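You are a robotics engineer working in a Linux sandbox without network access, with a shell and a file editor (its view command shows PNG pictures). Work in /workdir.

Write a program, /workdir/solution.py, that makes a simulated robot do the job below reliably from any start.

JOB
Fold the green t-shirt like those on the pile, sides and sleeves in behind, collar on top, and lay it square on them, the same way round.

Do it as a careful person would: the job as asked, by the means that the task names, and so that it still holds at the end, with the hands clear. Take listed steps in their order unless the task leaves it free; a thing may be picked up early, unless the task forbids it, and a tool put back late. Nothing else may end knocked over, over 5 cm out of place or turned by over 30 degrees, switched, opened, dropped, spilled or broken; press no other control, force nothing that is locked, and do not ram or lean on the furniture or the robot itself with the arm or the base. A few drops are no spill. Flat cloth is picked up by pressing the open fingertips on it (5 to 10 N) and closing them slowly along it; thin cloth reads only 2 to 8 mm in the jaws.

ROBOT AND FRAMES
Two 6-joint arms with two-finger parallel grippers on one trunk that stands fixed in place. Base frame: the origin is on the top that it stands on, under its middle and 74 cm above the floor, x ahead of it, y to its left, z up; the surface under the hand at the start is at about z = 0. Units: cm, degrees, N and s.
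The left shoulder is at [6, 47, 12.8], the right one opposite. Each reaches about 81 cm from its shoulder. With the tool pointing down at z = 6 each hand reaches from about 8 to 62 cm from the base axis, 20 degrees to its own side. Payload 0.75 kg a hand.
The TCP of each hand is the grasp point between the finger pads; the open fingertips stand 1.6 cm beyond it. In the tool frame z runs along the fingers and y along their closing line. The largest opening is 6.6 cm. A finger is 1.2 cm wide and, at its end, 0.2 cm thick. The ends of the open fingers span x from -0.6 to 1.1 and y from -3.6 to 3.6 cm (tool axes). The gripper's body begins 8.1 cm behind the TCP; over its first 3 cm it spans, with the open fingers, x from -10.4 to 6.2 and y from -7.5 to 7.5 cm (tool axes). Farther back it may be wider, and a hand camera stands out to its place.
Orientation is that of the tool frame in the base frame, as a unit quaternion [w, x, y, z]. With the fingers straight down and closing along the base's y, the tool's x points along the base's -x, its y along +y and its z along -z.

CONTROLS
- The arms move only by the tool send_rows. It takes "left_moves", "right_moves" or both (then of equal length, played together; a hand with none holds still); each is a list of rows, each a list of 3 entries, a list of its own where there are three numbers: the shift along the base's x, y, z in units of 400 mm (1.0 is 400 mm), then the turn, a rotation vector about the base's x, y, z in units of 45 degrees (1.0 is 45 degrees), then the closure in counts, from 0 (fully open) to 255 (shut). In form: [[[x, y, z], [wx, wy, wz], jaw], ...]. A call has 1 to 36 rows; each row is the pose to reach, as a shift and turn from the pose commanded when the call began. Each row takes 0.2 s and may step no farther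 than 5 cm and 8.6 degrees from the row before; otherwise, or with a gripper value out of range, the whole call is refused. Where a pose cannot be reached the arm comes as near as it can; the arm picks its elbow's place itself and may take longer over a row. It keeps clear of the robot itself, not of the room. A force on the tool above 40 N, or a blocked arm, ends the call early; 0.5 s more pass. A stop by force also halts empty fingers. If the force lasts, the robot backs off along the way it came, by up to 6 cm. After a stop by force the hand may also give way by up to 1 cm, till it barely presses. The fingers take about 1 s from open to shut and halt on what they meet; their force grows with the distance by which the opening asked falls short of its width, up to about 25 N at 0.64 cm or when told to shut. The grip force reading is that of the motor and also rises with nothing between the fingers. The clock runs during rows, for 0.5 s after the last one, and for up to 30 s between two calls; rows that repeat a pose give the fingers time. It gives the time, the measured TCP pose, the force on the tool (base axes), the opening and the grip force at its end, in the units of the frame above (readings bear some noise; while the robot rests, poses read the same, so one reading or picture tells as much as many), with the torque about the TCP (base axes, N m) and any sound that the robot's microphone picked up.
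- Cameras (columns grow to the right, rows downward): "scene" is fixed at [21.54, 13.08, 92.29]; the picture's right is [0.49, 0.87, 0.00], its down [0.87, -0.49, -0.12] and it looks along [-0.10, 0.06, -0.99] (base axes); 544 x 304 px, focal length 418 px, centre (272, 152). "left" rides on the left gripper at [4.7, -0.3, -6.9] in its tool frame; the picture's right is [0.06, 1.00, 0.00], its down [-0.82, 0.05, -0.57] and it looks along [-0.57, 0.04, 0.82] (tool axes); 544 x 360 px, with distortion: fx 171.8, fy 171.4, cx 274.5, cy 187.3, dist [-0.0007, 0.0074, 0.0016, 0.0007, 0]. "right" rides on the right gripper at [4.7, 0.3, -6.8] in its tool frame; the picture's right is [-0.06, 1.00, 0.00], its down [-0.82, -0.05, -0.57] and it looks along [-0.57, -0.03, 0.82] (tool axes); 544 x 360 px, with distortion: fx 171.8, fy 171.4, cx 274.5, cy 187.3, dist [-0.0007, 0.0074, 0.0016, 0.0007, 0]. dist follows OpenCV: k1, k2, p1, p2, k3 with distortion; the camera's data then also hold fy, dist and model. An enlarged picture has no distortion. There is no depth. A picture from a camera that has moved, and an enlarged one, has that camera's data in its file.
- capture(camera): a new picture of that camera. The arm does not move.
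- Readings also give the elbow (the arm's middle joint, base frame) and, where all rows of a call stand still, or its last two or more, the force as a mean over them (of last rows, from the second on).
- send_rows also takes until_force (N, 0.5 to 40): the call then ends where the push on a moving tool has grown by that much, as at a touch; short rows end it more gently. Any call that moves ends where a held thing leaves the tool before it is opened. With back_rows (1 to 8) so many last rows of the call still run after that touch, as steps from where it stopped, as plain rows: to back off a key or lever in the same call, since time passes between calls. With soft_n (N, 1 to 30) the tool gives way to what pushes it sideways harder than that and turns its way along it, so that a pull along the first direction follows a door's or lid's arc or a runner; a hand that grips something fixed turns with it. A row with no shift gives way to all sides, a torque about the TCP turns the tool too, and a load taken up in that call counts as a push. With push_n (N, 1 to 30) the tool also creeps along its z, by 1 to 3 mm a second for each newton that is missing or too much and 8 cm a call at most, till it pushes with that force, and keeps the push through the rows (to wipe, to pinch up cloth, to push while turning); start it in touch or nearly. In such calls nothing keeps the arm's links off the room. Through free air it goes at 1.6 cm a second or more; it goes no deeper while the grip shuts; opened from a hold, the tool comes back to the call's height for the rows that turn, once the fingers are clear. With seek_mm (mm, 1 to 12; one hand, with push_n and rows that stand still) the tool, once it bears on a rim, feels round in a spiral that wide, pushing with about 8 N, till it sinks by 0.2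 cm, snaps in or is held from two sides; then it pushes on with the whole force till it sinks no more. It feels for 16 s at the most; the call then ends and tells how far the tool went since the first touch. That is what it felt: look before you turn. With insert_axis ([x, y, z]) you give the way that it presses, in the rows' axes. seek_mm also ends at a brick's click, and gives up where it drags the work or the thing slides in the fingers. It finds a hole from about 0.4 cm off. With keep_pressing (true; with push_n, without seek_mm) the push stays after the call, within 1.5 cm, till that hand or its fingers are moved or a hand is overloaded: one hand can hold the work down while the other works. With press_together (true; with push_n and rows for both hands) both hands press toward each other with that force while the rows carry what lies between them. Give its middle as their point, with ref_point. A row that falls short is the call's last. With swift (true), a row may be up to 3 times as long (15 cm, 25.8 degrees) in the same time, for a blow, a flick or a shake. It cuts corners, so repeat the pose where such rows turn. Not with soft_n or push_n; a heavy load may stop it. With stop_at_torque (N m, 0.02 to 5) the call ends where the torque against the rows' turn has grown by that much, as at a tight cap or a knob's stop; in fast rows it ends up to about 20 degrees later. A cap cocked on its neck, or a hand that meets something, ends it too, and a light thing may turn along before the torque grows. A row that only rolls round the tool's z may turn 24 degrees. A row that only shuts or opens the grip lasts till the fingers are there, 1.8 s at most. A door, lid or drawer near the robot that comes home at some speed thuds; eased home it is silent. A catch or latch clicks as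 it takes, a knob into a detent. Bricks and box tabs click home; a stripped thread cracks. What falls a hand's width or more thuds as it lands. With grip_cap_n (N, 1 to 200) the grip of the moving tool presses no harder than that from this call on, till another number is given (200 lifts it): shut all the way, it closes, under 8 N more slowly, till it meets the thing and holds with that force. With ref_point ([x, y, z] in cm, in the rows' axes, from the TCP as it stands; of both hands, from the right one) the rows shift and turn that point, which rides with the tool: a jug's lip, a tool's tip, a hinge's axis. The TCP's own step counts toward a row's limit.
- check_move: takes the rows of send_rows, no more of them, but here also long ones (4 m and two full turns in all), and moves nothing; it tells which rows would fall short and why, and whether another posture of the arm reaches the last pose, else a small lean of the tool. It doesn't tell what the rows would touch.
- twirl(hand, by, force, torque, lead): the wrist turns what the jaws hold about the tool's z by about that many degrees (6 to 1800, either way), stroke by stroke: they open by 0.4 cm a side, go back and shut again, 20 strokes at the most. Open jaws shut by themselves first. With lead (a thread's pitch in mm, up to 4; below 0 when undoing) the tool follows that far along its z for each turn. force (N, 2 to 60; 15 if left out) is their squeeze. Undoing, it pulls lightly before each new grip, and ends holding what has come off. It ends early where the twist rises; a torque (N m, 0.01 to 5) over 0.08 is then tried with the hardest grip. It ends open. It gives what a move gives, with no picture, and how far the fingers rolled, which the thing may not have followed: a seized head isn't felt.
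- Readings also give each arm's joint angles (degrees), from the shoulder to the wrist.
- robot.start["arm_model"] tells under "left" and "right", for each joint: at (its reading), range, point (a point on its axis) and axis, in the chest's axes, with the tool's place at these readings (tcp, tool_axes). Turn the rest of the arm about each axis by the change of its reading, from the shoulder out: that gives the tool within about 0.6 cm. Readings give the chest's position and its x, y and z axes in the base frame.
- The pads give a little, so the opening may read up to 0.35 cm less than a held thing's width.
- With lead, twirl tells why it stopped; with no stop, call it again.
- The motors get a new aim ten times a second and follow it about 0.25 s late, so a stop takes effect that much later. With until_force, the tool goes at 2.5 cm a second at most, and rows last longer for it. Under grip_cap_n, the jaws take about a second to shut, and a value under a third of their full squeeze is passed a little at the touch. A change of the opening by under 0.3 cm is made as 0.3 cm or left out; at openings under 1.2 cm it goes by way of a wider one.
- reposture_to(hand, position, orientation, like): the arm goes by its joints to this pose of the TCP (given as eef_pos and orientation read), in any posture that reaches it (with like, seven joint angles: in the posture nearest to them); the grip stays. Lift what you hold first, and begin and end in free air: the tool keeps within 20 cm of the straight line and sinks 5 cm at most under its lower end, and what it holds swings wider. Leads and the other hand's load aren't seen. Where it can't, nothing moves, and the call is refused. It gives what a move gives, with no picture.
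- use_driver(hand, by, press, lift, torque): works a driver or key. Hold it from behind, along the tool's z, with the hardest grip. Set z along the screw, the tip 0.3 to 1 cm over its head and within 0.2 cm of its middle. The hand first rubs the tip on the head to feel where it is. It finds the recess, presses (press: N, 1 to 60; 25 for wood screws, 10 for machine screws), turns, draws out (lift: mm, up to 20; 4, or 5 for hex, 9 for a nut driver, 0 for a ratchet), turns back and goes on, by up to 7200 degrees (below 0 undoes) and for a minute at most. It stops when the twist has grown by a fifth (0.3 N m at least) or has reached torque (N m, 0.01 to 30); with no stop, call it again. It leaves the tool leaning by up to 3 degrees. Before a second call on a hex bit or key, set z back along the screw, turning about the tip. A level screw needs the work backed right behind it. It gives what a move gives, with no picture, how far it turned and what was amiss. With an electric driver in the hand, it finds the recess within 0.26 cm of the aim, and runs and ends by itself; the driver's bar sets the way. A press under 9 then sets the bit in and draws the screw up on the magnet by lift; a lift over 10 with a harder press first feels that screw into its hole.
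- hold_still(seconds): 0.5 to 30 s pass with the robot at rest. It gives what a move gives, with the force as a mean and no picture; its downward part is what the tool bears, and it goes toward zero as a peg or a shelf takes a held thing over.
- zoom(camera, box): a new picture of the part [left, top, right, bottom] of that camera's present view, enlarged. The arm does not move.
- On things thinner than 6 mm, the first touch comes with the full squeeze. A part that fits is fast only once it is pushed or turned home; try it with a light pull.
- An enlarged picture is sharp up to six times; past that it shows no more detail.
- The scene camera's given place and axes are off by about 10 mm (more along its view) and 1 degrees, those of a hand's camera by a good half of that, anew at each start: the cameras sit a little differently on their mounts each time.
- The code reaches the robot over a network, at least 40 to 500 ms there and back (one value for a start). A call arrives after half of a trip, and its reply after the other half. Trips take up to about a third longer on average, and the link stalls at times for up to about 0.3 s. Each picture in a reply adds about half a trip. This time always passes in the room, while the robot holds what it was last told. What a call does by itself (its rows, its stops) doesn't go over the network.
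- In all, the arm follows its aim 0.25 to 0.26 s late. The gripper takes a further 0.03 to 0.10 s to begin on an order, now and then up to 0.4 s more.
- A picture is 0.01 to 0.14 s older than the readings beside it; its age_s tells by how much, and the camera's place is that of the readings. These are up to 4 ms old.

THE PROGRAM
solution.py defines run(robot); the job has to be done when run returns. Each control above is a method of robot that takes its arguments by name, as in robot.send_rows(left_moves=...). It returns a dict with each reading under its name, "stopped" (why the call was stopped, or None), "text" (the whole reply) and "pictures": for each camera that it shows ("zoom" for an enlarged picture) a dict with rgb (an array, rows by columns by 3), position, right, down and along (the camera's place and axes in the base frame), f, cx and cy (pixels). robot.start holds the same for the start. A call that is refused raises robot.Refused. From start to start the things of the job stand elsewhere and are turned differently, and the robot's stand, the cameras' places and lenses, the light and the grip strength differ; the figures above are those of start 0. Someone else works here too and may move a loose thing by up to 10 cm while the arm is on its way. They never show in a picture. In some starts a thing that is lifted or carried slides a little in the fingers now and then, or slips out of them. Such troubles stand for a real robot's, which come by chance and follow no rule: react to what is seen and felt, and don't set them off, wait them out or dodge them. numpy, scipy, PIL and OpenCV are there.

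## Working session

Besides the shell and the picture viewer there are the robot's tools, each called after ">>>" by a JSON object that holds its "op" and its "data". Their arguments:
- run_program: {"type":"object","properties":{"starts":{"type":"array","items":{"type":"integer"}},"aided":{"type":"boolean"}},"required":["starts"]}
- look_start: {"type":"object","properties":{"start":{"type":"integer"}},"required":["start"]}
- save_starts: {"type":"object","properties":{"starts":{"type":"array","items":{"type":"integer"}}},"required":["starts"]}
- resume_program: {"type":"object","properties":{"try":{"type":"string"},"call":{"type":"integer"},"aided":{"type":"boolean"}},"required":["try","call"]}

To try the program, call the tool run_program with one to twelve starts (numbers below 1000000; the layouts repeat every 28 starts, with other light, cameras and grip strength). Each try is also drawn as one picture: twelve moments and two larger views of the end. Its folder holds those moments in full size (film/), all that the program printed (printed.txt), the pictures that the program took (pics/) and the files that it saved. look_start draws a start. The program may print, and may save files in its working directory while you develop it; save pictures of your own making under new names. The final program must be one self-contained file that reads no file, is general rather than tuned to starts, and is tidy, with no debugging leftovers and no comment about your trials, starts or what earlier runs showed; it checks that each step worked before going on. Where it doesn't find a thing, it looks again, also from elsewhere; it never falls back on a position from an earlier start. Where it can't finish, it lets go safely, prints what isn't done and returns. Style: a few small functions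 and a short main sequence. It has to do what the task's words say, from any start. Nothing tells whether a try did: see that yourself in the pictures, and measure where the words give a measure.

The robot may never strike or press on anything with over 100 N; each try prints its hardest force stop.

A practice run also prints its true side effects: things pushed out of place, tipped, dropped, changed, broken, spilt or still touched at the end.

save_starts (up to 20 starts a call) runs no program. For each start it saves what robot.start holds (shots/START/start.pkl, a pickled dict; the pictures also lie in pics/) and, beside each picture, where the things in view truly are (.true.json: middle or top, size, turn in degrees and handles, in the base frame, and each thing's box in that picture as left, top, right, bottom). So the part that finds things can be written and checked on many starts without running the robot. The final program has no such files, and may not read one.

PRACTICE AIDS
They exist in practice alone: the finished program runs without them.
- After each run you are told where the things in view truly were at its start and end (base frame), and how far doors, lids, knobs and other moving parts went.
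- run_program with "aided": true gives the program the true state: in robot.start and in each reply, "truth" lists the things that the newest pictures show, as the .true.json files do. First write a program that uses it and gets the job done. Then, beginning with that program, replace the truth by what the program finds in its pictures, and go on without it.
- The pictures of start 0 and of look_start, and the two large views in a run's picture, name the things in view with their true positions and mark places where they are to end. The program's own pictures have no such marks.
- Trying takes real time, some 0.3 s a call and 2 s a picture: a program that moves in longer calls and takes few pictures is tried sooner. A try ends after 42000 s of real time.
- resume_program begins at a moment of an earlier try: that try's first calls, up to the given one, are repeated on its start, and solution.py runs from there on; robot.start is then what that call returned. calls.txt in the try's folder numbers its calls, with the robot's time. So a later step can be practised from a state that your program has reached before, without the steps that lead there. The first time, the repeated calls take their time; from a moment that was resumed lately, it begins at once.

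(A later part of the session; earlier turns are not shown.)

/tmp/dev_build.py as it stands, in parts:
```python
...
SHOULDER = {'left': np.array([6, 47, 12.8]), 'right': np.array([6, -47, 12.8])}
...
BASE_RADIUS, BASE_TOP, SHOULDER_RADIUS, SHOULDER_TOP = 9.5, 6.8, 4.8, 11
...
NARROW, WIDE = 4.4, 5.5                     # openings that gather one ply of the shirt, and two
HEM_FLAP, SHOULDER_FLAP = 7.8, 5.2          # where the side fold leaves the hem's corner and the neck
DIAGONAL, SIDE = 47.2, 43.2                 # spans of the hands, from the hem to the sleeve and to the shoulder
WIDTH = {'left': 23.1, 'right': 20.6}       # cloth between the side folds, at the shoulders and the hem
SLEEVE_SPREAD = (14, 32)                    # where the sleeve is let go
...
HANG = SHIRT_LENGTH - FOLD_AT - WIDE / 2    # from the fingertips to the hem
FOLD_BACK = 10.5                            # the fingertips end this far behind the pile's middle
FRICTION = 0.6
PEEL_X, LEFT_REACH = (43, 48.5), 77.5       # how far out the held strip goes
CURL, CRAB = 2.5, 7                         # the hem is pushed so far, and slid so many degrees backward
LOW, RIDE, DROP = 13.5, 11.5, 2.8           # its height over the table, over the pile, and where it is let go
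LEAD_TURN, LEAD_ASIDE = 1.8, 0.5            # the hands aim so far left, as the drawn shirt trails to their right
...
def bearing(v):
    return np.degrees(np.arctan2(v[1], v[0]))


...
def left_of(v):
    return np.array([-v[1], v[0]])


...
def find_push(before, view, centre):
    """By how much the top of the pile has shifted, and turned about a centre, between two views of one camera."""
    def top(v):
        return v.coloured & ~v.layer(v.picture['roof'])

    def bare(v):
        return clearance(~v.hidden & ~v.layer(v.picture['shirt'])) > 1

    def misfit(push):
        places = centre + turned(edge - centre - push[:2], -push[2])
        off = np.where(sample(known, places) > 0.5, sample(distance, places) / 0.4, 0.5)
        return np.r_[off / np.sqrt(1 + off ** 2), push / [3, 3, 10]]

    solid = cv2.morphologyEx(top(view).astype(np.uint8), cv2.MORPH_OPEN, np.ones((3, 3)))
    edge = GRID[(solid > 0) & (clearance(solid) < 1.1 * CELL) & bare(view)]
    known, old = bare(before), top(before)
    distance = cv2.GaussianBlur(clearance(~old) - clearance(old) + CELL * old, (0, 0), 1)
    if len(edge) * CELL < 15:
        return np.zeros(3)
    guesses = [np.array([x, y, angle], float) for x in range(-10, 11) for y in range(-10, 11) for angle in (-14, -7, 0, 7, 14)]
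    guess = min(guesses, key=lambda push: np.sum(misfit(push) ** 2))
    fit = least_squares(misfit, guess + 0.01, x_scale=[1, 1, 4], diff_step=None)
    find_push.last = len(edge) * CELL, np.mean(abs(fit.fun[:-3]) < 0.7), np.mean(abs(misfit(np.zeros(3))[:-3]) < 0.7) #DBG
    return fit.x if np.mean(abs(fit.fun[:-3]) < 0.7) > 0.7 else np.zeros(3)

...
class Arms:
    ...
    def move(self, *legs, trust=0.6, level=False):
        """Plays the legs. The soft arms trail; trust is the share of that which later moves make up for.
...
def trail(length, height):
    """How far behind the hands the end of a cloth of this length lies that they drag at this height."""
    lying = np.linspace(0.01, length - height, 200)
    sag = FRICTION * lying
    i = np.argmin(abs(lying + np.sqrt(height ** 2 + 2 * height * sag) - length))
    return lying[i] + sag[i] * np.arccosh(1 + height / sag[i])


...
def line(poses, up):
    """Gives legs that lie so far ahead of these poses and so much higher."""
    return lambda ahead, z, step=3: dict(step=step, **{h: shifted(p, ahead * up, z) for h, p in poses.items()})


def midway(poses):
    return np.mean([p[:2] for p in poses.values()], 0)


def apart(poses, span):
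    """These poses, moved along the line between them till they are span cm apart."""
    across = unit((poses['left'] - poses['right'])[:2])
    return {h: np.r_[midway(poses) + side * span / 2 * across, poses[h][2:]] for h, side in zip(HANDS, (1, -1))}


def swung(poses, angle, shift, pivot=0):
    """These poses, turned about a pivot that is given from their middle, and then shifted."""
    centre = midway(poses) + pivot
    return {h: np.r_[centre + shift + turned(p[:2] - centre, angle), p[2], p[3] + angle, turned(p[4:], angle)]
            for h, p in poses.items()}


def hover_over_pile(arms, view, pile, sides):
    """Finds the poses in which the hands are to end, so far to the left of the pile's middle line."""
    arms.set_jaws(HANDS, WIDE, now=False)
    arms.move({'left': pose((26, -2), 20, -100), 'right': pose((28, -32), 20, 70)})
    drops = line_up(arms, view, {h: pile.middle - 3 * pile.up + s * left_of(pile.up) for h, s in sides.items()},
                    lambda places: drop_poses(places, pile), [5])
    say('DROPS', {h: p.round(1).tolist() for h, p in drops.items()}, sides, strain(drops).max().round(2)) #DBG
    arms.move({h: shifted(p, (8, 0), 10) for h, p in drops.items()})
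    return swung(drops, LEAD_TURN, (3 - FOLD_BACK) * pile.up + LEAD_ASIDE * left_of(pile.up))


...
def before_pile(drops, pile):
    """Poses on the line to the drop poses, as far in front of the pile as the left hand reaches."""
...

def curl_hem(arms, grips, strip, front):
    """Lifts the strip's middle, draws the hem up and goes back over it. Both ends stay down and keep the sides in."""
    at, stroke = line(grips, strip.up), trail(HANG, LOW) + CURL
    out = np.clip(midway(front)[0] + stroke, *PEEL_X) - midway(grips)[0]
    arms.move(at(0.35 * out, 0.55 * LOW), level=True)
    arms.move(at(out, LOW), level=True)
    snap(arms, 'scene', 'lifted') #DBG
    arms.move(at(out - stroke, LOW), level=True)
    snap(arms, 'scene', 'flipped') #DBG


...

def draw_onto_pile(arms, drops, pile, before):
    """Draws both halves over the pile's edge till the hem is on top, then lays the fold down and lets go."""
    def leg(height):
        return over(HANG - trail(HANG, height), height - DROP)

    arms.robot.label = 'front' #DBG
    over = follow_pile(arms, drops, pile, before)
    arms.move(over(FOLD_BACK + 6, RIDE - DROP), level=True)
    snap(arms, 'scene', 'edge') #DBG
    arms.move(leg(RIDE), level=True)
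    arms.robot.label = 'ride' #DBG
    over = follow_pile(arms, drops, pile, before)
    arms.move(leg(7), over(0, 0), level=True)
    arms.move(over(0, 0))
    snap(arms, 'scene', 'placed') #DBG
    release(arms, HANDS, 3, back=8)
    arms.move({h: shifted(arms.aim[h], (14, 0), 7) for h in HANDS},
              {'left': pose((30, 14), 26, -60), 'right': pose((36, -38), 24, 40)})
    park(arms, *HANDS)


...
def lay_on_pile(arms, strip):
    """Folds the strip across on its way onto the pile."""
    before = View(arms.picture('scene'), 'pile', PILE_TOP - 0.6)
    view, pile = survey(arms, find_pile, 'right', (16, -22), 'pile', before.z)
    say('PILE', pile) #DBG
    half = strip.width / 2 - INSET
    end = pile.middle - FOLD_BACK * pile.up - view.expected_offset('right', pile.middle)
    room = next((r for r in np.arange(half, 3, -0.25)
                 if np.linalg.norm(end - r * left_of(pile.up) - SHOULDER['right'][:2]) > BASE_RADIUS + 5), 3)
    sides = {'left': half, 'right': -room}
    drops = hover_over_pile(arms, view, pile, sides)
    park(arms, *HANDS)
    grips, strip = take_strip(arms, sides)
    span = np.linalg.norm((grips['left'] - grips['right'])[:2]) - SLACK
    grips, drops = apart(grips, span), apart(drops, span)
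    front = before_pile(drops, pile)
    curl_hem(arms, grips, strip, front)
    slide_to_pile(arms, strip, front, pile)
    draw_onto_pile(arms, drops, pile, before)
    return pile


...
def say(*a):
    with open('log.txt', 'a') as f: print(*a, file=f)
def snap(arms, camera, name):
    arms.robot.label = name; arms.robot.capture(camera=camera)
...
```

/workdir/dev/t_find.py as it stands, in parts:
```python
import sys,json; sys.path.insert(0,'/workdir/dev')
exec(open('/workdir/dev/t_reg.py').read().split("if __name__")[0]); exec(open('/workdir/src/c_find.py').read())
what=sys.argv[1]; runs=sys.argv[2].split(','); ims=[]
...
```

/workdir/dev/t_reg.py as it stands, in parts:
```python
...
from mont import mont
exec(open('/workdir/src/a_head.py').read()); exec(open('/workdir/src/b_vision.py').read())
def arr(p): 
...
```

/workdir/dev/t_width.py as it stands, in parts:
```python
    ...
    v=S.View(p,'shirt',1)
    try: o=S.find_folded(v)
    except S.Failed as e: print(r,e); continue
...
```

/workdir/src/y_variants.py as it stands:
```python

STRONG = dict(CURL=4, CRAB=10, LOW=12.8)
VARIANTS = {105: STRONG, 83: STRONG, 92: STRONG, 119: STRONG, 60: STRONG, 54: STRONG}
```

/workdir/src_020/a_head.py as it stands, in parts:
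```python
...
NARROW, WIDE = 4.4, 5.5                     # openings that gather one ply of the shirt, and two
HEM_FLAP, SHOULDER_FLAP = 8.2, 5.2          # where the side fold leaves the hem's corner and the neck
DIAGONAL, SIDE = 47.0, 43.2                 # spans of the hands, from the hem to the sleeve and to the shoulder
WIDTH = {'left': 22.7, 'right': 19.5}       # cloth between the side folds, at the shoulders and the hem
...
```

```bash
cd /workdir; python3 - <<'E'
def sub(f,a,b):
    s=open(f).read(); assert s.count(a)==1,(f,a,s.count(a)); open(f,'w').write(s.replace(a,b))
A,C,D,E='src/a_head.py','src/c_find.py','src/d_motion.py','src/e_steps.py'
sub(A,"HEM_FLAP, SHOULDER_FLAP = 7.8, 5.2 ","HEM_FLAP, SHOULDER_FLAP = 8.2, 5.2 ")
sub(A,"DIAGONAL, SIDE = 47.2,","DIAGONAL, SIDE = 47.0,")
sub(A,"{'left': 23.1, 'right': 20.6}","{'left': 22.7, 'right': 19.8}")
sub(A,"FOLD_BACK = 10.5 ","FOLD_BACK = 10.7 ")
sub(A,"CURL, CRAB = 2.5, 7                         # the hem is pushed so far, and slid so many degrees backward",
      "CURL, CRAB = 4.5, 10                        # the hands go so far back over the hem, and slide so many degrees backward")
sub(A,"LOW, RIDE, DROP = 13.5,","LOW, RIDE, DROP = 13.0,")
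s=open(E).read()
a=s.index("def curl_hem"); b=s.index("def draw_onto_pile")
s=s[:a]+'''def curl_hem(arms, grips, strip, front, corner):
    """Lifts the strip's middle, draws the hem up and goes back over it; both ends stay down and keep the sides in.

    Returns the way that the collar then faces, from where the shirt slides a little backward to the pile's corner.
    """
    stroke = trail(HANG, LOW) + CURL
    out = np.clip(midway(front)[0] + stroke, *PEEL_X) - midway(grips)[0]
    way = midway(front) + corner - grips['right'][:2] - (out - stroke) * strip.up
    turn = max(min(bearing(way) + 90 + CRAB, 20, bearing(corner) - 48) - bearing(strip.up), 0)
    for ahead, z, angle in (0.35 * out, 0.55 * LOW, 0), (out, LOW, turn + 7), (out - stroke, LOW, turn):
        arms.move(line(swung(grips, angle, 0), strip.up)(ahead, z), level=True)
        if z == LOW: snap(arms, 'scene', 'lifted' if ahead == out else 'flipped') #DBG
    return bearing(strip.up) + turn


def slide_to_pile(arms, grips, strip, drops, pile):
    """Slides the shirt sideways on its curled hem, and turns it round the pile's corner."""
    front, corner = before_pile(drops, pile), pile.width / 2 * left_of(pile.up)
    facing = curl_hem(arms, grips, strip, front, corner)
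    arms.move(swung(front, max(facing - bearing(pile.up), 0), 0, corner), level=True)
    snap(arms, 'scene', 'slid') #DBG
    arms.move(front, level=True)


'''+s[b:]
open(E,'w').write(s)
sub(E,"""    grips, drops = apart(grips, span), apart(drops, span)
    front = before_pile(drops, pile)
    curl_hem(arms, grips, strip, front)
    slide_to_pile(arms, strip, front, pile)
    draw_onto_pile(arms, drops, pile, before)
""","""    slide_to_pile(arms, apart(grips, span), strip, apart(drops, span), pile)
    draw_onto_pile(arms, apart(drops, span), pile, before)
""")
sub(E,"""    return swung(drops, LEAD_TURN, (3 - FOLD_BACK) * pile.up + LEAD_ASIDE * left_of(pile.up))
""","""    shoulder = midway(drops) + 6 * pile.up - pile.width / 2 * left_of(pile.up)
    aside = LEAD_ASIDE + np.interp(np.linalg.norm(shoulder - SHOULDER['right'][:2]) - BASE_RADIUS, [4, 6], [0.6, 0])
    say('NOTE aside', aside.round(2), np.linalg.norm(shoulder - SHOULDER['right'][:2]).round(1)) #DBG
    return swung(drops, LEAD_TURN, (3 - FOLD_BACK) * pile.up + aside * left_of(pile.up))
""")
sub(C,"for angle in (-14, -7, 0, 7, 14)]","for angle in range(-21, 22, 7)]")
E
printf '\nVARIANTS = {}\n' > src/y_variants.py; sed -i 's/S.find_folded(v)/S.find_oblong(v,S.find_print(v)[1])/' dev/t_width.py
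./build.sh dev /tmp/dev_build.py; cd dev; timeout 550 python3 dry.py 7,14,21,10,25,4,23,22,27,8 2>&1 | grep -vE "^(NOTE (span|push)|DROPS|FAILED|Not done)" | cut -c1-220; grep -E "curlhem|slidetopile" /tmp/dry/start14/log.txt | sed -E 's/err=[^w]*w=[0-9.]*//g; s/real=[^ ]*//' | cut -c1-200
```

```text
1067 /tmp/dev_build.py
7 sim time 141 rows 437 calls 57 cpu 5.1
NOTE aside 1.05 13.7
14 sim time 140 rows 434 calls 57 cpu 5.5
NOTE aside 0.5 23.0
21 sim time 139 rows 432 calls 56 cpu 5.5
NOTE aside 0.5 20.6
10 sim time 138 rows 430 calls 55 cpu 5.6
NOTE aside 0.5 32.8
25 sim time 141 rows 451 calls 53 cpu 5.8
NOTE aside 1.1 13.0
4 sim time 137 rows 428 calls 54 cpu 5.5
NOTE aside 1.1 12.4
23 sim time 136 rows 423 calls 54 cpu 5.3
NOTE aside 0.5 28.8
22 sim time 140 rows 446 calls 53 cpu 5.4
NOTE aside 1.1 12.1
27 sim time 134 rows 419 calls 52 cpu 5.3
NOTE aside 0.5 32.9
8 sim time 139 rows 431 calls 56 cpu 5.0
NOTE aside 0.5 20.2
#70 slidetopile.curlhem rows=4 t=106.0  | l [35.6, 24.2, 8.8, -84.0, 2.9, -27.8]  | r [37.0, 10.3, 8.8, 96.0, -2.8, 28.0] 
#71 slidetopile.curlhem rows=4 t=107.5  | l [43.9, 24.9, 13.4, -72.7, 8.3, -26.6]  | r [48.0, 11.7, 13.6, 107.3, 11.8, 48.7] 
#72 slidetopile.curlhem rows=2 t=108.6  | l [46.0, 25.1, 14.6, -69.8, 9.7, -26.3]  | r [50.8, 12.0, 14.6, 110.2, 17.6, 53.6] 
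#74 slidetopile.curlhem rows=4 t=110.5  | l [36.8, 24.2, 14.6, -74.5, 7.5, -26.9]  | r [40.5, 10.8, 14.7, 105.5, 2.7, 37.6] 
#75 slidetopile.curlhem rows=2 t=111.6  | l [32.2, 23.8, 14.6, -76.8, 6.4, -27.3]  | r [35.4, 10.2, 14.6, 103.2, -4.1, 31.2] 
#77 layonpile.slidetopile rows=4 t=113.5  | l [34.7, 10.8, 14.2, -80.0, 4.4, -30.6]  | r [38.0, -2.8, 14.2, 100.6, -9.4, 19.9] 
#78 layonpile.slidetopile rows=4 t=115.0  | l [37.2, -2.2, 13.6, -83.1, 2.4, -33.9]  | r [40.6, -15.8, 13.7, 98.1, -14.7, 8.5] 
#79 layonpile.slidetopile rows=4 t=116.5  | l [39.4, -13.6, 13.2, -85.9, 3.4, -40.9]  | r [42.9, -27.1, 13.2, 95.9, -19.3, -1.4] 
#80 layonpile.slidetopile rows=3 t=117.8  | l [40.3, -18.5, 13.0, -87.0, 10.0, -52.7]  | r [43.9, -32.0, 13.0, 95.0, -21.3, -5.7] 
#82 layonpile.slidetopile rows=4 t=119.7  | l [38.9, -18.2, 13.1, -111.0, 1.6, -54.8]  | r [36.9, -31.1, 12.9, 71.0, -20.3, 3.3] 
#83 layonpile.slidetopile rows=3 t=121.0  | l [37.9, -18.0, 13.0, -129.0, -4.2, -56.1]  | r [31.6, -30.5, 13.0, 53.0, -19.6, 10.0] 
```

```bash
cd /workdir; ls; ls src; wc -l src/*; cat build.sh
```

```text
__pycache__
build.sh
dev
pics
runs
shots
solution.py
src
src_012
src_015
src_016
src_017
src_018
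src_019
src_020
src_021
start0
tools
view
a_head.py
b_vision.py
c_find.py
d_motion.py
e_steps.py
y_variants.py
z_dbg.py
  162 src/a_head.py
  171 src/b_vision.py
  156 src/c_find.py
  227 src/d_motion.py
  293 src/e_steps.py
    2 src/y_variants.py
   56 src/z_dbg.py
 1067 total
#!/bin/bash
# ./build.sh dev | final
cd /workdir
if [ "$1" = final ]; then cat src/[a-e]_*.py | grep -v '#DBG' > ${2:-solution.py}; else cat src/[a-z]_*.py > ${2:-solution.py}; fi
python3 -m py_compile ${2:-solution.py} && wc -l ${2:-solution.py}
```

```bash
cd /workdir; cat src/a_head.py; cat src/e_steps.py
```

```text
"""Fold the heaped green t-shirt like those on the pile and lay it square on them.

The shirt is hung by a sleeve, spread front up between that sleeve and the opposite hem,
hung by one side and laid in an S so that both sides end up behind, and then taken by its
middle and drawn onto the pile, which rolls the hem half under.
"""
import re
from collections import namedtuple

import cv2
import numpy as np
from scipy.ndimage import map_coordinates
from scipy.optimize import least_squares
from scipy.spatial.transform import Rotation

HANDS = ('left', 'right')
SHOULDER = {'left': np.array([6, 47, 12.8]), 'right': np.array([6, -47, 12.8])}
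UPPER_ARM, FOREARM, HAND_LENGTH, TCP_TO_TIPS = 30.59, 30.0, 21.57, 1.6
ARM_SAG, SHOULDER_LAG = 4.7e-4, 0.017        # droop in cm for the reach squared, and for the reach
DOWN = Rotation.from_matrix(np.diag([-1., 1, -1]))
FINGERTIP = np.array([0.72, 0.12, 0])       # corner of a shut fingertip that its camera sees
FULL_OPENING = 6.6
HAND_BALLS = np.array([[0, -2, -6.5, 2.2], [0, 2, -6.5, 2.2], [0, -5, -11, 2.8], [0, 5, -11, 2.8], [0, 0, -11, 3],
                       [-8, 0, -11.6, 3], [-4, 0, -12, 2.2], [4.7, 0, -8.8, 2], [0, 0, -16, 3.4]])
ARM_RADII = np.array([3.8, 3.2, 3.2, 3.2, 3.2, 3.5, 4.5])     # from the wrist to the elbow
WALL_X, WALL_Y, POST_RADIUS, MARGIN = 56.5, -62.5, 1.5, 2.2
BASE_RADIUS, BASE_TOP, SHOULDER_RADIUS, SHOULDER_TOP = 9.5, 6.8, 4.8, 11

CELL = 0.25                                 # top views of the table, in cm
ORIGIN = np.array([-18., -56.])
GRID = ORIGIN + CELL * np.dstack(np.mgrid[:320, :500])
PILE_TOP = 4.1

NARROW, WIDE = 4.4, 5.5                     # openings that gather one ply of the shirt, and two
HEM_FLAP, SHOULDER_FLAP = 8.2, 5.2          # where the side fold leaves the hem's corner and the neck
DIAGONAL, SIDE = 47.0, 43.2                 # spans of the hands, from the hem to the sleeve and to the shoulder
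WIDTH = {'left': 22.7, 'right': 19.8}       # cloth between the side folds, at the shoulders and the hem
SLEEVE_SPREAD = (14, 32)                    # where the sleeve is let go
STRIP_BEARING, STRIP_X, STRIP_Y = 6, 10.5, 4
SHIRT_LENGTH, PRINT_AT, FOLD_AT = 46.7, 16.85, 24.7     # from the collar to the hem, the print and the cross fold
INSET, SLACK = 2.3, 0.5                     # the strip is held so far from its edges, and so loosely
HANG = SHIRT_LENGTH - FOLD_AT - WIDE / 2    # from the fingertips to the hem
FOLD_BACK = 10.7                            # the fingertips end this far behind the pile's middle
FRICTION = 0.6
PEEL_X, LEFT_REACH = (43, 48.5), 77.5       # how far out the held strip goes
CURL, CRAB = 4.5, 10                        # the hands go so far back over the hem, and slide so many degrees backward
LOW, RIDE, DROP = 13.0, 11.5, 2.8           # its height over the table, over the pile, and where it is let go
LEAD_TURN, LEAD_ASIDE = 1.8, 0.5            # the hands aim so far left, as the drawn shirt trails to their right
ROUNDS = 2
PARK = {'left': np.array([30, 52, 22, -50, 0, 0.]), 'right': np.array([40, -47, 18, 0, 0, 0.])}

Oblong = namedtuple('Oblong', 'middle up length width sticks_out')


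class Failed(Exception):
    """A step did not work."""


class Hidden(Failed):
    """A picture does not show what is wanted."""


# ---------------------------------------------------------------- geometry

def unit(v):
    return np.asarray(v, float) / np.linalg.norm(v)


def heading(angle):
    return np.array([np.cos(np.radians(angle)), np.sin(np.radians(angle))])


def bearing(v):
    return np.degrees(np.arctan2(v[1], v[0]))


def wrap(angle, period=360):
    return (angle + period / 2) % period - period / 2


def left_of(v):
    return np.array([-v[1], v[0]])


def turned(v, angle):
    return np.cos(np.radians(angle)) * v + np.sin(np.radians(angle)) * v[..., ::-1] * [-1, 1]


def pose(xy, z, yaw, lean=0, towards=0):
    """The fingertips' x, y, z, the turn about the vertical, and the lean of the fingers towards x and y."""
    return np.r_[xy[:2], z, yaw, lean * heading(towards)]


def rotation(p):
    p = np.asarray(p, float)
    lean = np.stack([p[..., 5], -p[..., 4], 0 * p[..., 3]], -1)
    return (Rotation.from_rotvec(lean, degrees=True)
            * Rotation.from_rotvec(p[..., 3:4] * [0, 0, 1], degrees=True) * DOWN)


def read_pose(reply, hand, near_yaw=0):
    turn = Rotation.from_quat(np.roll(reply[hand + '_orientation'], -1))
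    fingers = turn.apply([0, 0, 1])
    tips = reply[hand + '_eef_pos'] + TCP_TO_TIPS * fingers
    p = pose(tips, tips[2], 0, np.degrees(np.arccos(np.clip(-fingers[2], -1, 1))), bearing(fingers))
    p[3] = near_yaw + wrap(bearing((rotation(p).inv() * turn).apply([1, 0, 0])) * -1 - near_yaw)
    return p


def shifted(p, xy=(0, 0), z=0):
    return p + np.r_[xy, z, 0, 0, 0]


def posture(hand, p):
    """The tool's axes, the wrist's place and distance from the shoulder, and the angle at which the upper arm rises."""
    turn = rotation(p).as_matrix()
    wrist = p[:3] - SHOULDER[hand] - HAND_LENGTH * turn[:, 2]
    span = np.linalg.norm(wrist)
    corner = (UPPER_ARM ** 2 + span ** 2 - FOREARM ** 2) / (2 * UPPER_ARM * span)
    return turn, wrist, span, np.arcsin(wrist[2] / span) + np.arccos(min(corner, 1))


def arm_shape(hand, p):
    """Balls (x, y, z, radius) that cover a hand and its forearm, and how far the joints are past their limits."""
    turn, wrist, span, rise = posture(hand, p)
    elbow = UPPER_ARM * np.r_[np.cos(rise) * unit(wrist[:2]), np.sin(rise)]
    bend = np.degrees(np.arccos(np.clip(unit(wrist - elbow) @ turn[:, 2], -1, 1)))
    centres = np.vstack([p[:3] + HAND_BALLS[:, :3] @ turn.T, SHOULDER[hand] + np.linspace(wrist, elbow, len(ARM_RADII))])
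    return (np.column_stack([centres, np.r_[HAND_BALLS[:, 3], ARM_RADII]]),
            [span - 59, 13 - np.hypot(*wrist[:2]), (bend - 121) / 4, (13 - np.degrees(rise)) / 4])


def strain(poses):
    """By how many cm these poses are out of reach or too near the table, walls, robot or each other."""
    faults, arms = [], []
    for hand, p in poses.items():
        balls, limits = arm_shape(hand, p)
        x, y, z, radius = balls.T
        out = np.linalg.norm(balls[:, :2] - SHOULDER[hand][:2], axis=1)
        gaps = np.array([np.hypot(x, y) - POST_RADIUS, np.hypot(out, np.maximum(z - SHOULDER_TOP, 0)) - SHOULDER_RADIUS,
                         np.hypot(np.maximum(out - BASE_RADIUS, 0), np.maximum(z - BASE_TOP, 0))])
        faults += [limits, x + radius - WALL_X, WALL_Y + radius - y, np.clip(1.4 * p[2], p[2], 7.5) + radius - z,
                   MARGIN + radius - gaps.min(0)]
        arms.append(balls)
    if len(arms) == 2:
        one, other = arms[0][:, None], arms[1]
        faults.append((one[..., 3] + other[:, 3] + MARGIN - np.linalg.norm((one - other)[..., :3], axis=2)).ravel())
    return np.maximum(np.concatenate(faults), 0)


def cleared(wanted, others=(), change=None):
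    """The wanted poses, turned and leant just enough to be free of strain, and that change of their angles."""
    def changed(angles):
        return {h: wanted[h] + np.r_[0, 0, 0, a] for h, a in zip(wanted, angles.reshape(-1, 3))}

    def cost(angles):
        return np.r_[angles / give, 4 * strain(dict(others, **changed(angles)))]

    give = np.tile([18, 30, 30], len(wanted))
    start = 0 * give if change is None else change      # a full turn is added, as the solver's steps are relative
    change = least_squares(lambda angles: cost(angles - 360), start + 360, method='lm', x_scale=give, xtol=2e-4, ftol=1e-4).x - 360
    return changed(change), change

# ---------------------------------------------------------------- the steps

def both(x, z, y, span, lean=0, **options):
    """A leg that holds the cloth between the hands, which lean away from their shoulders."""
    leg = dict(options)
    for hand, side in zip(HANDS, (1, -1)):
        xy = np.array([x, y + side * span / 2])
        leg[hand] = pose(xy, z, -90 * side, lean, bearing(xy - SHOULDER[hand][:2]))
    return leg


def take_sleeve(arms, near):
    """The left hand takes the sleeve that sticks out of the heap, or that it has let go near a place."""
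    for _ in range(4):
        view, (tip, out) = survey(arms, lambda v: find_tip(v, near), 'left', (16, 14), z=1.5)
        if pinch(arms, view, {'left': (tip - 2.5 * out, bearing(-out), 0)}, FULL_OPENING, (0.15, 2)):
            arms.move({'left': shifted(arms.aim['left'], (4, 0), 16)}, {'left': pose((24, 10), 39, -40)})
            return
    raise Failed('the sleeve could not be picked up')


def lay_in_line(arms, shake_up):
    """Hangs the shirt from the left hand and draws it out along the table; to shake it up, heaps it first."""
    def legs(*poses):
        return [{'left': pose(p, *p[2:])} for p in poses]

    if shake_up:
        arms.move(*legs((36, 40, 24, -90), (33, 20, 22, -60), (26, 16, 12, -20), (28, 24, 7, -20), (26, 14, 39, -40)))
    arms.move(*legs((44, -7, 56, -55)), {'rows': 4})
    snap(arms, 'scene', 'hang') #DBG
    arms.move(*legs((43, 2, 50, -62), (41, 15, 45, -70), (39.5, 28, 38, -80), (38, 39, 30, -85),
                    (38, 50, 19, -90), (38, 59, 3.4, -90)))


def take_hem(arms):
    """The right hand takes the hem near the corner that hangs lowest from the held sleeve."""
    for attempt in range(5):
        lay_in_line(arms, shake_up=attempt > 0)
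        try:
            view, (corner, along) = survey(arms, lambda v: find_hem(v, arms.at('left')[:2]), 'right', (34, 10))
            spot = corner + HEM_FLAP * along - 1.7 * left_of(along)
            if pinch(arms, view, {'right': (spot, bearing(along) - 90, 0)}, NARROW, (0.2, 0.58)):
                return
        except Failed as trouble:
            say('NOTE', trouble, getattr(find_hem, 'last', '')) #DBG
            print('Laying the shirt out again:', trouble)
            park(arms, 'right')
    raise Failed('the hem could not be picked up')


def spread(arms):
    """Hangs the shirt between sleeve and hem, draws it flat and lets go of the sleeve."""
    arms.move(both(40, 16.5, 26, DIAGONAL - 2), both(51.5, 35, 14, DIAGONAL - 1, 35), {'rows': 2},
              both(42, 25.5, 13, DIAGONAL - 0.5, 10), both(30, 14.5, 10, DIAGONAL),
              {'left': pose(SLEEVE_SPREAD, 2.4, -90), 'right': pose(np.subtract(SLEEVE_SPREAD, (0, DIAGONAL)), 8, 90)})
    release(arms, ['left'])
    arms.move({'left': pose((24, 40), 20, -90)}, {'left': PARK['left']})


def take_shoulder(arms):
    """The left hand takes the shoulder on the side where the right one holds the hem."""
    for _ in range(3):
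        view, (neck, along) = survey(arms, find_shoulder, 'left', (34, 15))
        spot = neck + SHOULDER_FLAP * along - 1.5 * left_of(along)
        span = np.linalg.norm(spot - view.expected_offset('left', spot) - arms.at('right')[:2])
        say('NOTE span', span.round(1)) #DBG
        if span < SIDE - 8.5:
            raise Failed('the shirt is not spread out')
        if pinch(arms, view, {'left': (spot, wrap(bearing(along) + 45) - 135, 0)}, NARROW, (0.2, 0.8)):
            return
    raise Failed('the shoulder could not be picked up')


def fold_sides(arms, pile_cells):
    """Hangs the shirt by one fold line and lays it down in an S beside the pile, so that both sides lie behind."""
    up = heading(STRIP_BEARING)
    across = left_of(up)
    clear = (pile_cells @ across + np.where(pile_cells[:, 0] < STRIP_X + 6, 6.5, 3)).max()
    corner = np.array([STRIP_X, max(STRIP_Y, (clear - STRIP_X * across[0]) / across[1])])

    def leg(aside, height, share=0, back=0, span=SIDE, lean=0, **options):
        """Both hands so far aside of the fold line and so high, plus a share of the width for each."""
        for hand, end in zip(HANDS, (1, -1)):
            xy = corner + (SIDE / 2 + end * span / 2 - back) * up + (aside + share * WIDTH[hand]) * across
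            options[hand] = pose(xy, height + max(share, 0) * WIDTH[hand], STRIP_BEARING - 90 * (1 + end),
                                 lean * (hand == 'right'), STRIP_BEARING + 90)
        return options

    arms.move(leg(6, 23, span=SIDE - 4), leg(1, 43, span=SIDE - 1), leg(-10, 43, back=3), {'rows': 3}, trust=0)
    snap(arms, 'scene', 'sidehang') #DBG
    arms.move(leg(-9, 35.5, back=3), leg(10, 28.5), leg(-4, 1.9, 1, step=3), leg(0, 0.6, 1, step=3),
              leg(0, 2.5, 0.5, lean=30, step=3), leg(0, 2.9, 0.15, lean=30, step=3),
              leg(0, 1.4, lean=30, step=2), trust=0)
    release(arms, HANDS, NARROW)
    park(arms, *HANDS)


def trail(length, height):
    """How far behind the hands the end of a cloth of this length lies that they drag at this height."""
    lying = np.linspace(0.01, length - height, 200)
    sag = FRICTION * lying
    i = np.argmin(abs(lying + np.sqrt(height ** 2 + 2 * height * sag) - length))
    return lying[i] + sag[i] * np.arccosh(1 + height / sag[i])


def drop_poses(places, pile):
    """Poses with the fingertips just over the pile, the left hand reaching round the robot's post."""
    turn = bearing(pile.up)
    return cleared({'left': pose(places['left'], PILE_TOP + DROP, turn - 102, 38, turn - 105),
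                    'right': pose(places['right'], PILE_TOP + DROP, turn + 80, 22, turn + 180)})[0]


def line(poses, up):
    """Gives legs that lie so far ahead of these poses and so much higher."""
    return lambda ahead, z, step=3: dict(step=step, **{h: shifted(p, ahead * up, z) for h, p in poses.items()})


def midway(poses):
    return np.mean([p[:2] for p in poses.values()], 0)


def apart(poses, span):
    """These poses, moved along the line between them till they are span cm apart."""
    across = unit((poses['left'] - poses['right'])[:2])
    return {h: np.r_[midway(poses) + side * span / 2 * across, poses[h][2:]] for h, side in zip(HANDS, (1, -1))}


def swung(poses, angle, shift, pivot=0):
    """These poses, turned about a pivot that is given from their middle, and then shifted."""
    centre = midway(poses) + pivot
    return {h: np.r_[centre + shift + turned(p[:2] - centre, angle), p[2], p[3] + angle, turned(p[4:], angle)]
            for h, p in poses.items()}


def hover_over_pile(arms, view, pile, sides):
    """Finds the poses in which the hands are to end, so far to the left of the pile's middle line."""
    arms.set_jaws(HANDS, WIDE, now=False)
    arms.move({'left': pose((26, -2), 20, -100), 'right': pose((28, -32), 20, 70)})
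    drops = line_up(arms, view, {h: pile.middle - 3 * pile.up + s * left_of(pile.up) for h, s in sides.items()},
                    lambda places: drop_poses(places, pile), [5])
    say('DROPS', {h: p.round(1).tolist() for h, p in drops.items()}, sides, strain(drops).max().round(2)) #DBG
    arms.move({h: shifted(p, (8, 0), 10) for h, p in drops.items()})
    shoulder = midway(drops) + 6 * pile.up - pile.width / 2 * left_of(pile.up)
    aside = LEAD_ASIDE + np.interp(np.linalg.norm(shoulder - SHOULDER['right'][:2]) - BASE_RADIUS, [4, 6], [0.6, 0])
    say('NOTE aside', aside.round(2), np.linalg.norm(shoulder - SHOULDER['right'][:2]).round(1)) #DBG
    return swung(drops, LEAD_TURN, (3 - FOLD_BACK) * pile.up + aside * left_of(pile.up))


def take_strip(arms, sides):
    """Both hands pinch all plies of the strip on its cross fold, so far to the left of its middle line."""
    for force in (6, 8, 9, 10):
        view, strip = survey(arms, find_strip, 'left', (30, 15), z=1)
        grips = pinch(arms, view, {h: (strip.middle + s * left_of(strip.up), bearing(strip.up) - 90 * np.sign(s), 28)
                                   for h, s in sides.items()}, WIDE, (0.45 if force < 10 else 0.15, 2), force, above=1.5)
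        if grips:
            return {h: np.r_[p[:2], arms.at(h)[2] - 0.4, p[3:]] for h, p in grips.items()}, strip
    raise Failed('the strip could not be picked up')


def follow_pile(arms, drops, pile, before):
    """Legs on the line to the drop poses, which move along with the top of the pile if that has been pushed."""
    push = find_push(before, View(arms.picture('scene'), 'pile', before.z), pile.middle)
    say('NOTE push', push.round(1)) #DBG
    push *= np.interp(np.linalg.norm(push / [1, 1, 4]), [0.7, 1.5, 3, 4], [0, 0.7, 0.7, 1])
    return line(swung(drops, push[2], push[:2], FOLD_BACK * pile.up), turned(pile.up, push[2]))


def before_pile(drops, pile):
    """Poses on the line to the drop poses, as far in front of the pile as the left hand reaches."""
    for room in (5, 4, 3, 2):
        front = {h: shifted(p, (FOLD_BACK + pile.length / 2 + room) * pile.up, LOW - p[2]) for h, p in drops.items()}
        if np.linalg.norm(front['left'][:2] - SHOULDER['left'][:2]) < LEFT_REACH:
            break
    return front


def curl_hem(arms, grips, strip, front, corner):
    """Lifts the strip's middle, draws the hem up and goes back over it; both ends stay down and keep the sides in.

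    Returns the way that the collar then faces, from where the shirt slides a little backward to the pile's corner.
    """
    stroke = trail(HANG, LOW) + CURL
    out = np.clip(midway(front)[0] + stroke, *PEEL_X) - midway(grips)[0]
    way = midway(front) + corner - grips['right'][:2] - (out - stroke) * strip.up
    turn = max(min(bearing(way) + 90 + CRAB, 20, bearing(corner) - 48) - bearing(strip.up), 0)
    for ahead, z, angle in (0.35 * out, 0.55 * LOW, 0), (out, LOW, turn + 7), (out - stroke, LOW, turn):
        arms.move(line(swung(grips, angle, 0), strip.up)(ahead, z), level=True)
        if z == LOW: snap(arms, 'scene', 'lifted' if ahead == out else 'flipped') #DBG
    return bearing(strip.up) + turn


def slide_to_pile(arms, grips, strip, drops, pile):
    """Slides the shirt sideways on its curled hem, and turns it round the pile's corner."""
    front, corner = before_pile(drops, pile), pile.width / 2 * left_of(pile.up)
    facing = curl_hem(arms, grips, strip, front, corner)
    arms.move(swung(front, max(facing - bearing(pile.up), 0), 0, corner), level=True)
    snap(arms, 'scene', 'slid') #DBG
    arms.move(front, level=True)


def draw_onto_pile(arms, drops, pile, before):
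    """Draws both halves over the pile's edge till the hem is on top, then lays the fold down and lets go."""
    def leg(height):
        return over(HANG - trail(HANG, height), height - DROP)

    arms.robot.label = 'front' #DBG
    over = follow_pile(arms, drops, pile, before)
    arms.move(over(FOLD_BACK + 6, RIDE - DROP), level=True)
    snap(arms, 'scene', 'edge') #DBG
    arms.move(leg(RIDE), level=True)
    arms.robot.label = 'ride' #DBG
    over = follow_pile(arms, drops, pile, before)
    arms.move(leg(7), over(0, 0), level=True)
    arms.move(over(0, 0))
    snap(arms, 'scene', 'placed') #DBG
    release(arms, HANDS, 3, back=8)
    arms.move({h: shifted(arms.aim[h], (14, 0), 7) for h in HANDS},
              {'left': pose((30, 14), 26, -60), 'right': pose((36, -38), 24, 40)})
    park(arms, *HANDS)


def fold_lengthwise(arms):
    """Makes a strip of the shirt, beside the pile and front up; begins anew where a step fails."""
    view, pile = survey(arms, find_pile, 'right', (16, -22), 'pile', PILE_TOP - 0.6)
    park(arms, 'right')
    sleeve = None
    for _ in range(ROUNDS):
        try:
            take_sleeve(arms, sleeve)
            take_hem(arms)
            sleeve = SLEEVE_SPREAD
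            spread(arms)
            take_shoulder(arms)
            sleeve = None
            fold_sides(arms, GRID[view.patch] - view.expected_offset('right', pile.middle))
            strip = survey(arms, find_strip, 'left', (30, 15), z=1)[1]
            say('STRIP', strip) #DBG
            if abs(strip.width - pile.width) > 4 or strip.sticks_out > 3.5:
                raise Failed('the sides are not folded in')
            return strip
        except Failed as trouble:
            say('NOTE anew:', trouble); snap(arms, 'scene', 'anew') #DBG
            print('Beginning anew:', trouble)
            if arms.holding == {'left'}:
                sleeve = arms.at('left')[:2]
            let_go(arms)
    raise Failed('the sides of the shirt are not folded in')


def lay_on_pile(arms, strip):
    """Folds the strip across on its way onto the pile."""
    before = View(arms.picture('scene'), 'pile', PILE_TOP - 0.6)
    view, pile = survey(arms, find_pile, 'right', (16, -22), 'pile', before.z)
    say('PILE', pile) #DBG
    half = strip.width / 2 - INSET
    end = pile.middle - FOLD_BACK * pile.up - view.expected_offset('right', pile.middle)
    room = next((r for r in np.arange(half, 3, -0.25)
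                 if np.linalg.norm(end - r * left_of(pile.up) - SHOULDER['right'][:2]) > BASE_RADIUS + 5), 3)
    sides = {'left': half, 'right': -room}
    drops = hover_over_pile(arms, view, pile, sides)
    park(arms, *HANDS)
    grips, strip = take_strip(arms, sides)
    span = np.linalg.norm((grips['left'] - grips['right'])[:2]) - SLACK
    slide_to_pile(arms, apart(grips, span), strip, apart(drops, span), pile)
    draw_onto_pile(arms, apart(drops, span), pile, before)
    return pile


def check_result(arms, pile):
    """The shirt has to be of the pile's size, point the same way and cover it."""
    view, shirt = survey(arms, lambda v: find_folded(v, pile), 'right', pile.middle, z=PILE_TOP + 1.5)
    uncovered = clearance(~view.patch)[largest_patch(view.patch | view.layer(view.picture['pile']))].max()
    say('RESULT', shirt, wrap(bearing(shirt.up) - bearing(pile.up)).round(), uncovered) #DBG
    if max(abs(shirt.length - pile.length), abs(shirt.width - pile.width), shirt.sticks_out + 0.5) > 2.5:
        raise Failed('the shirt is on the pile, but not folded to its size')
    if uncovered > 3 or abs(wrap(bearing(shirt.up) - bearing(pile.up))) > 10:
        raise Failed('the shirt does not lie square on the pile')


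def run(robot):
    arms = Arms(robot)
    try:
        park(arms, *HANDS)
        for hand in HANDS:
            arms.picture(hand)
        pile = lay_on_pile(arms, fold_lengthwise(arms))
        snap(arms, 'scene', 'end') #DBG
        check_result(arms, pile)
    except Failed as trouble:
        say('FAILED', trouble); snap(arms, 'scene', 'failed') #DBG
        print('Not done:', trouble)
        let_go(arms)
```

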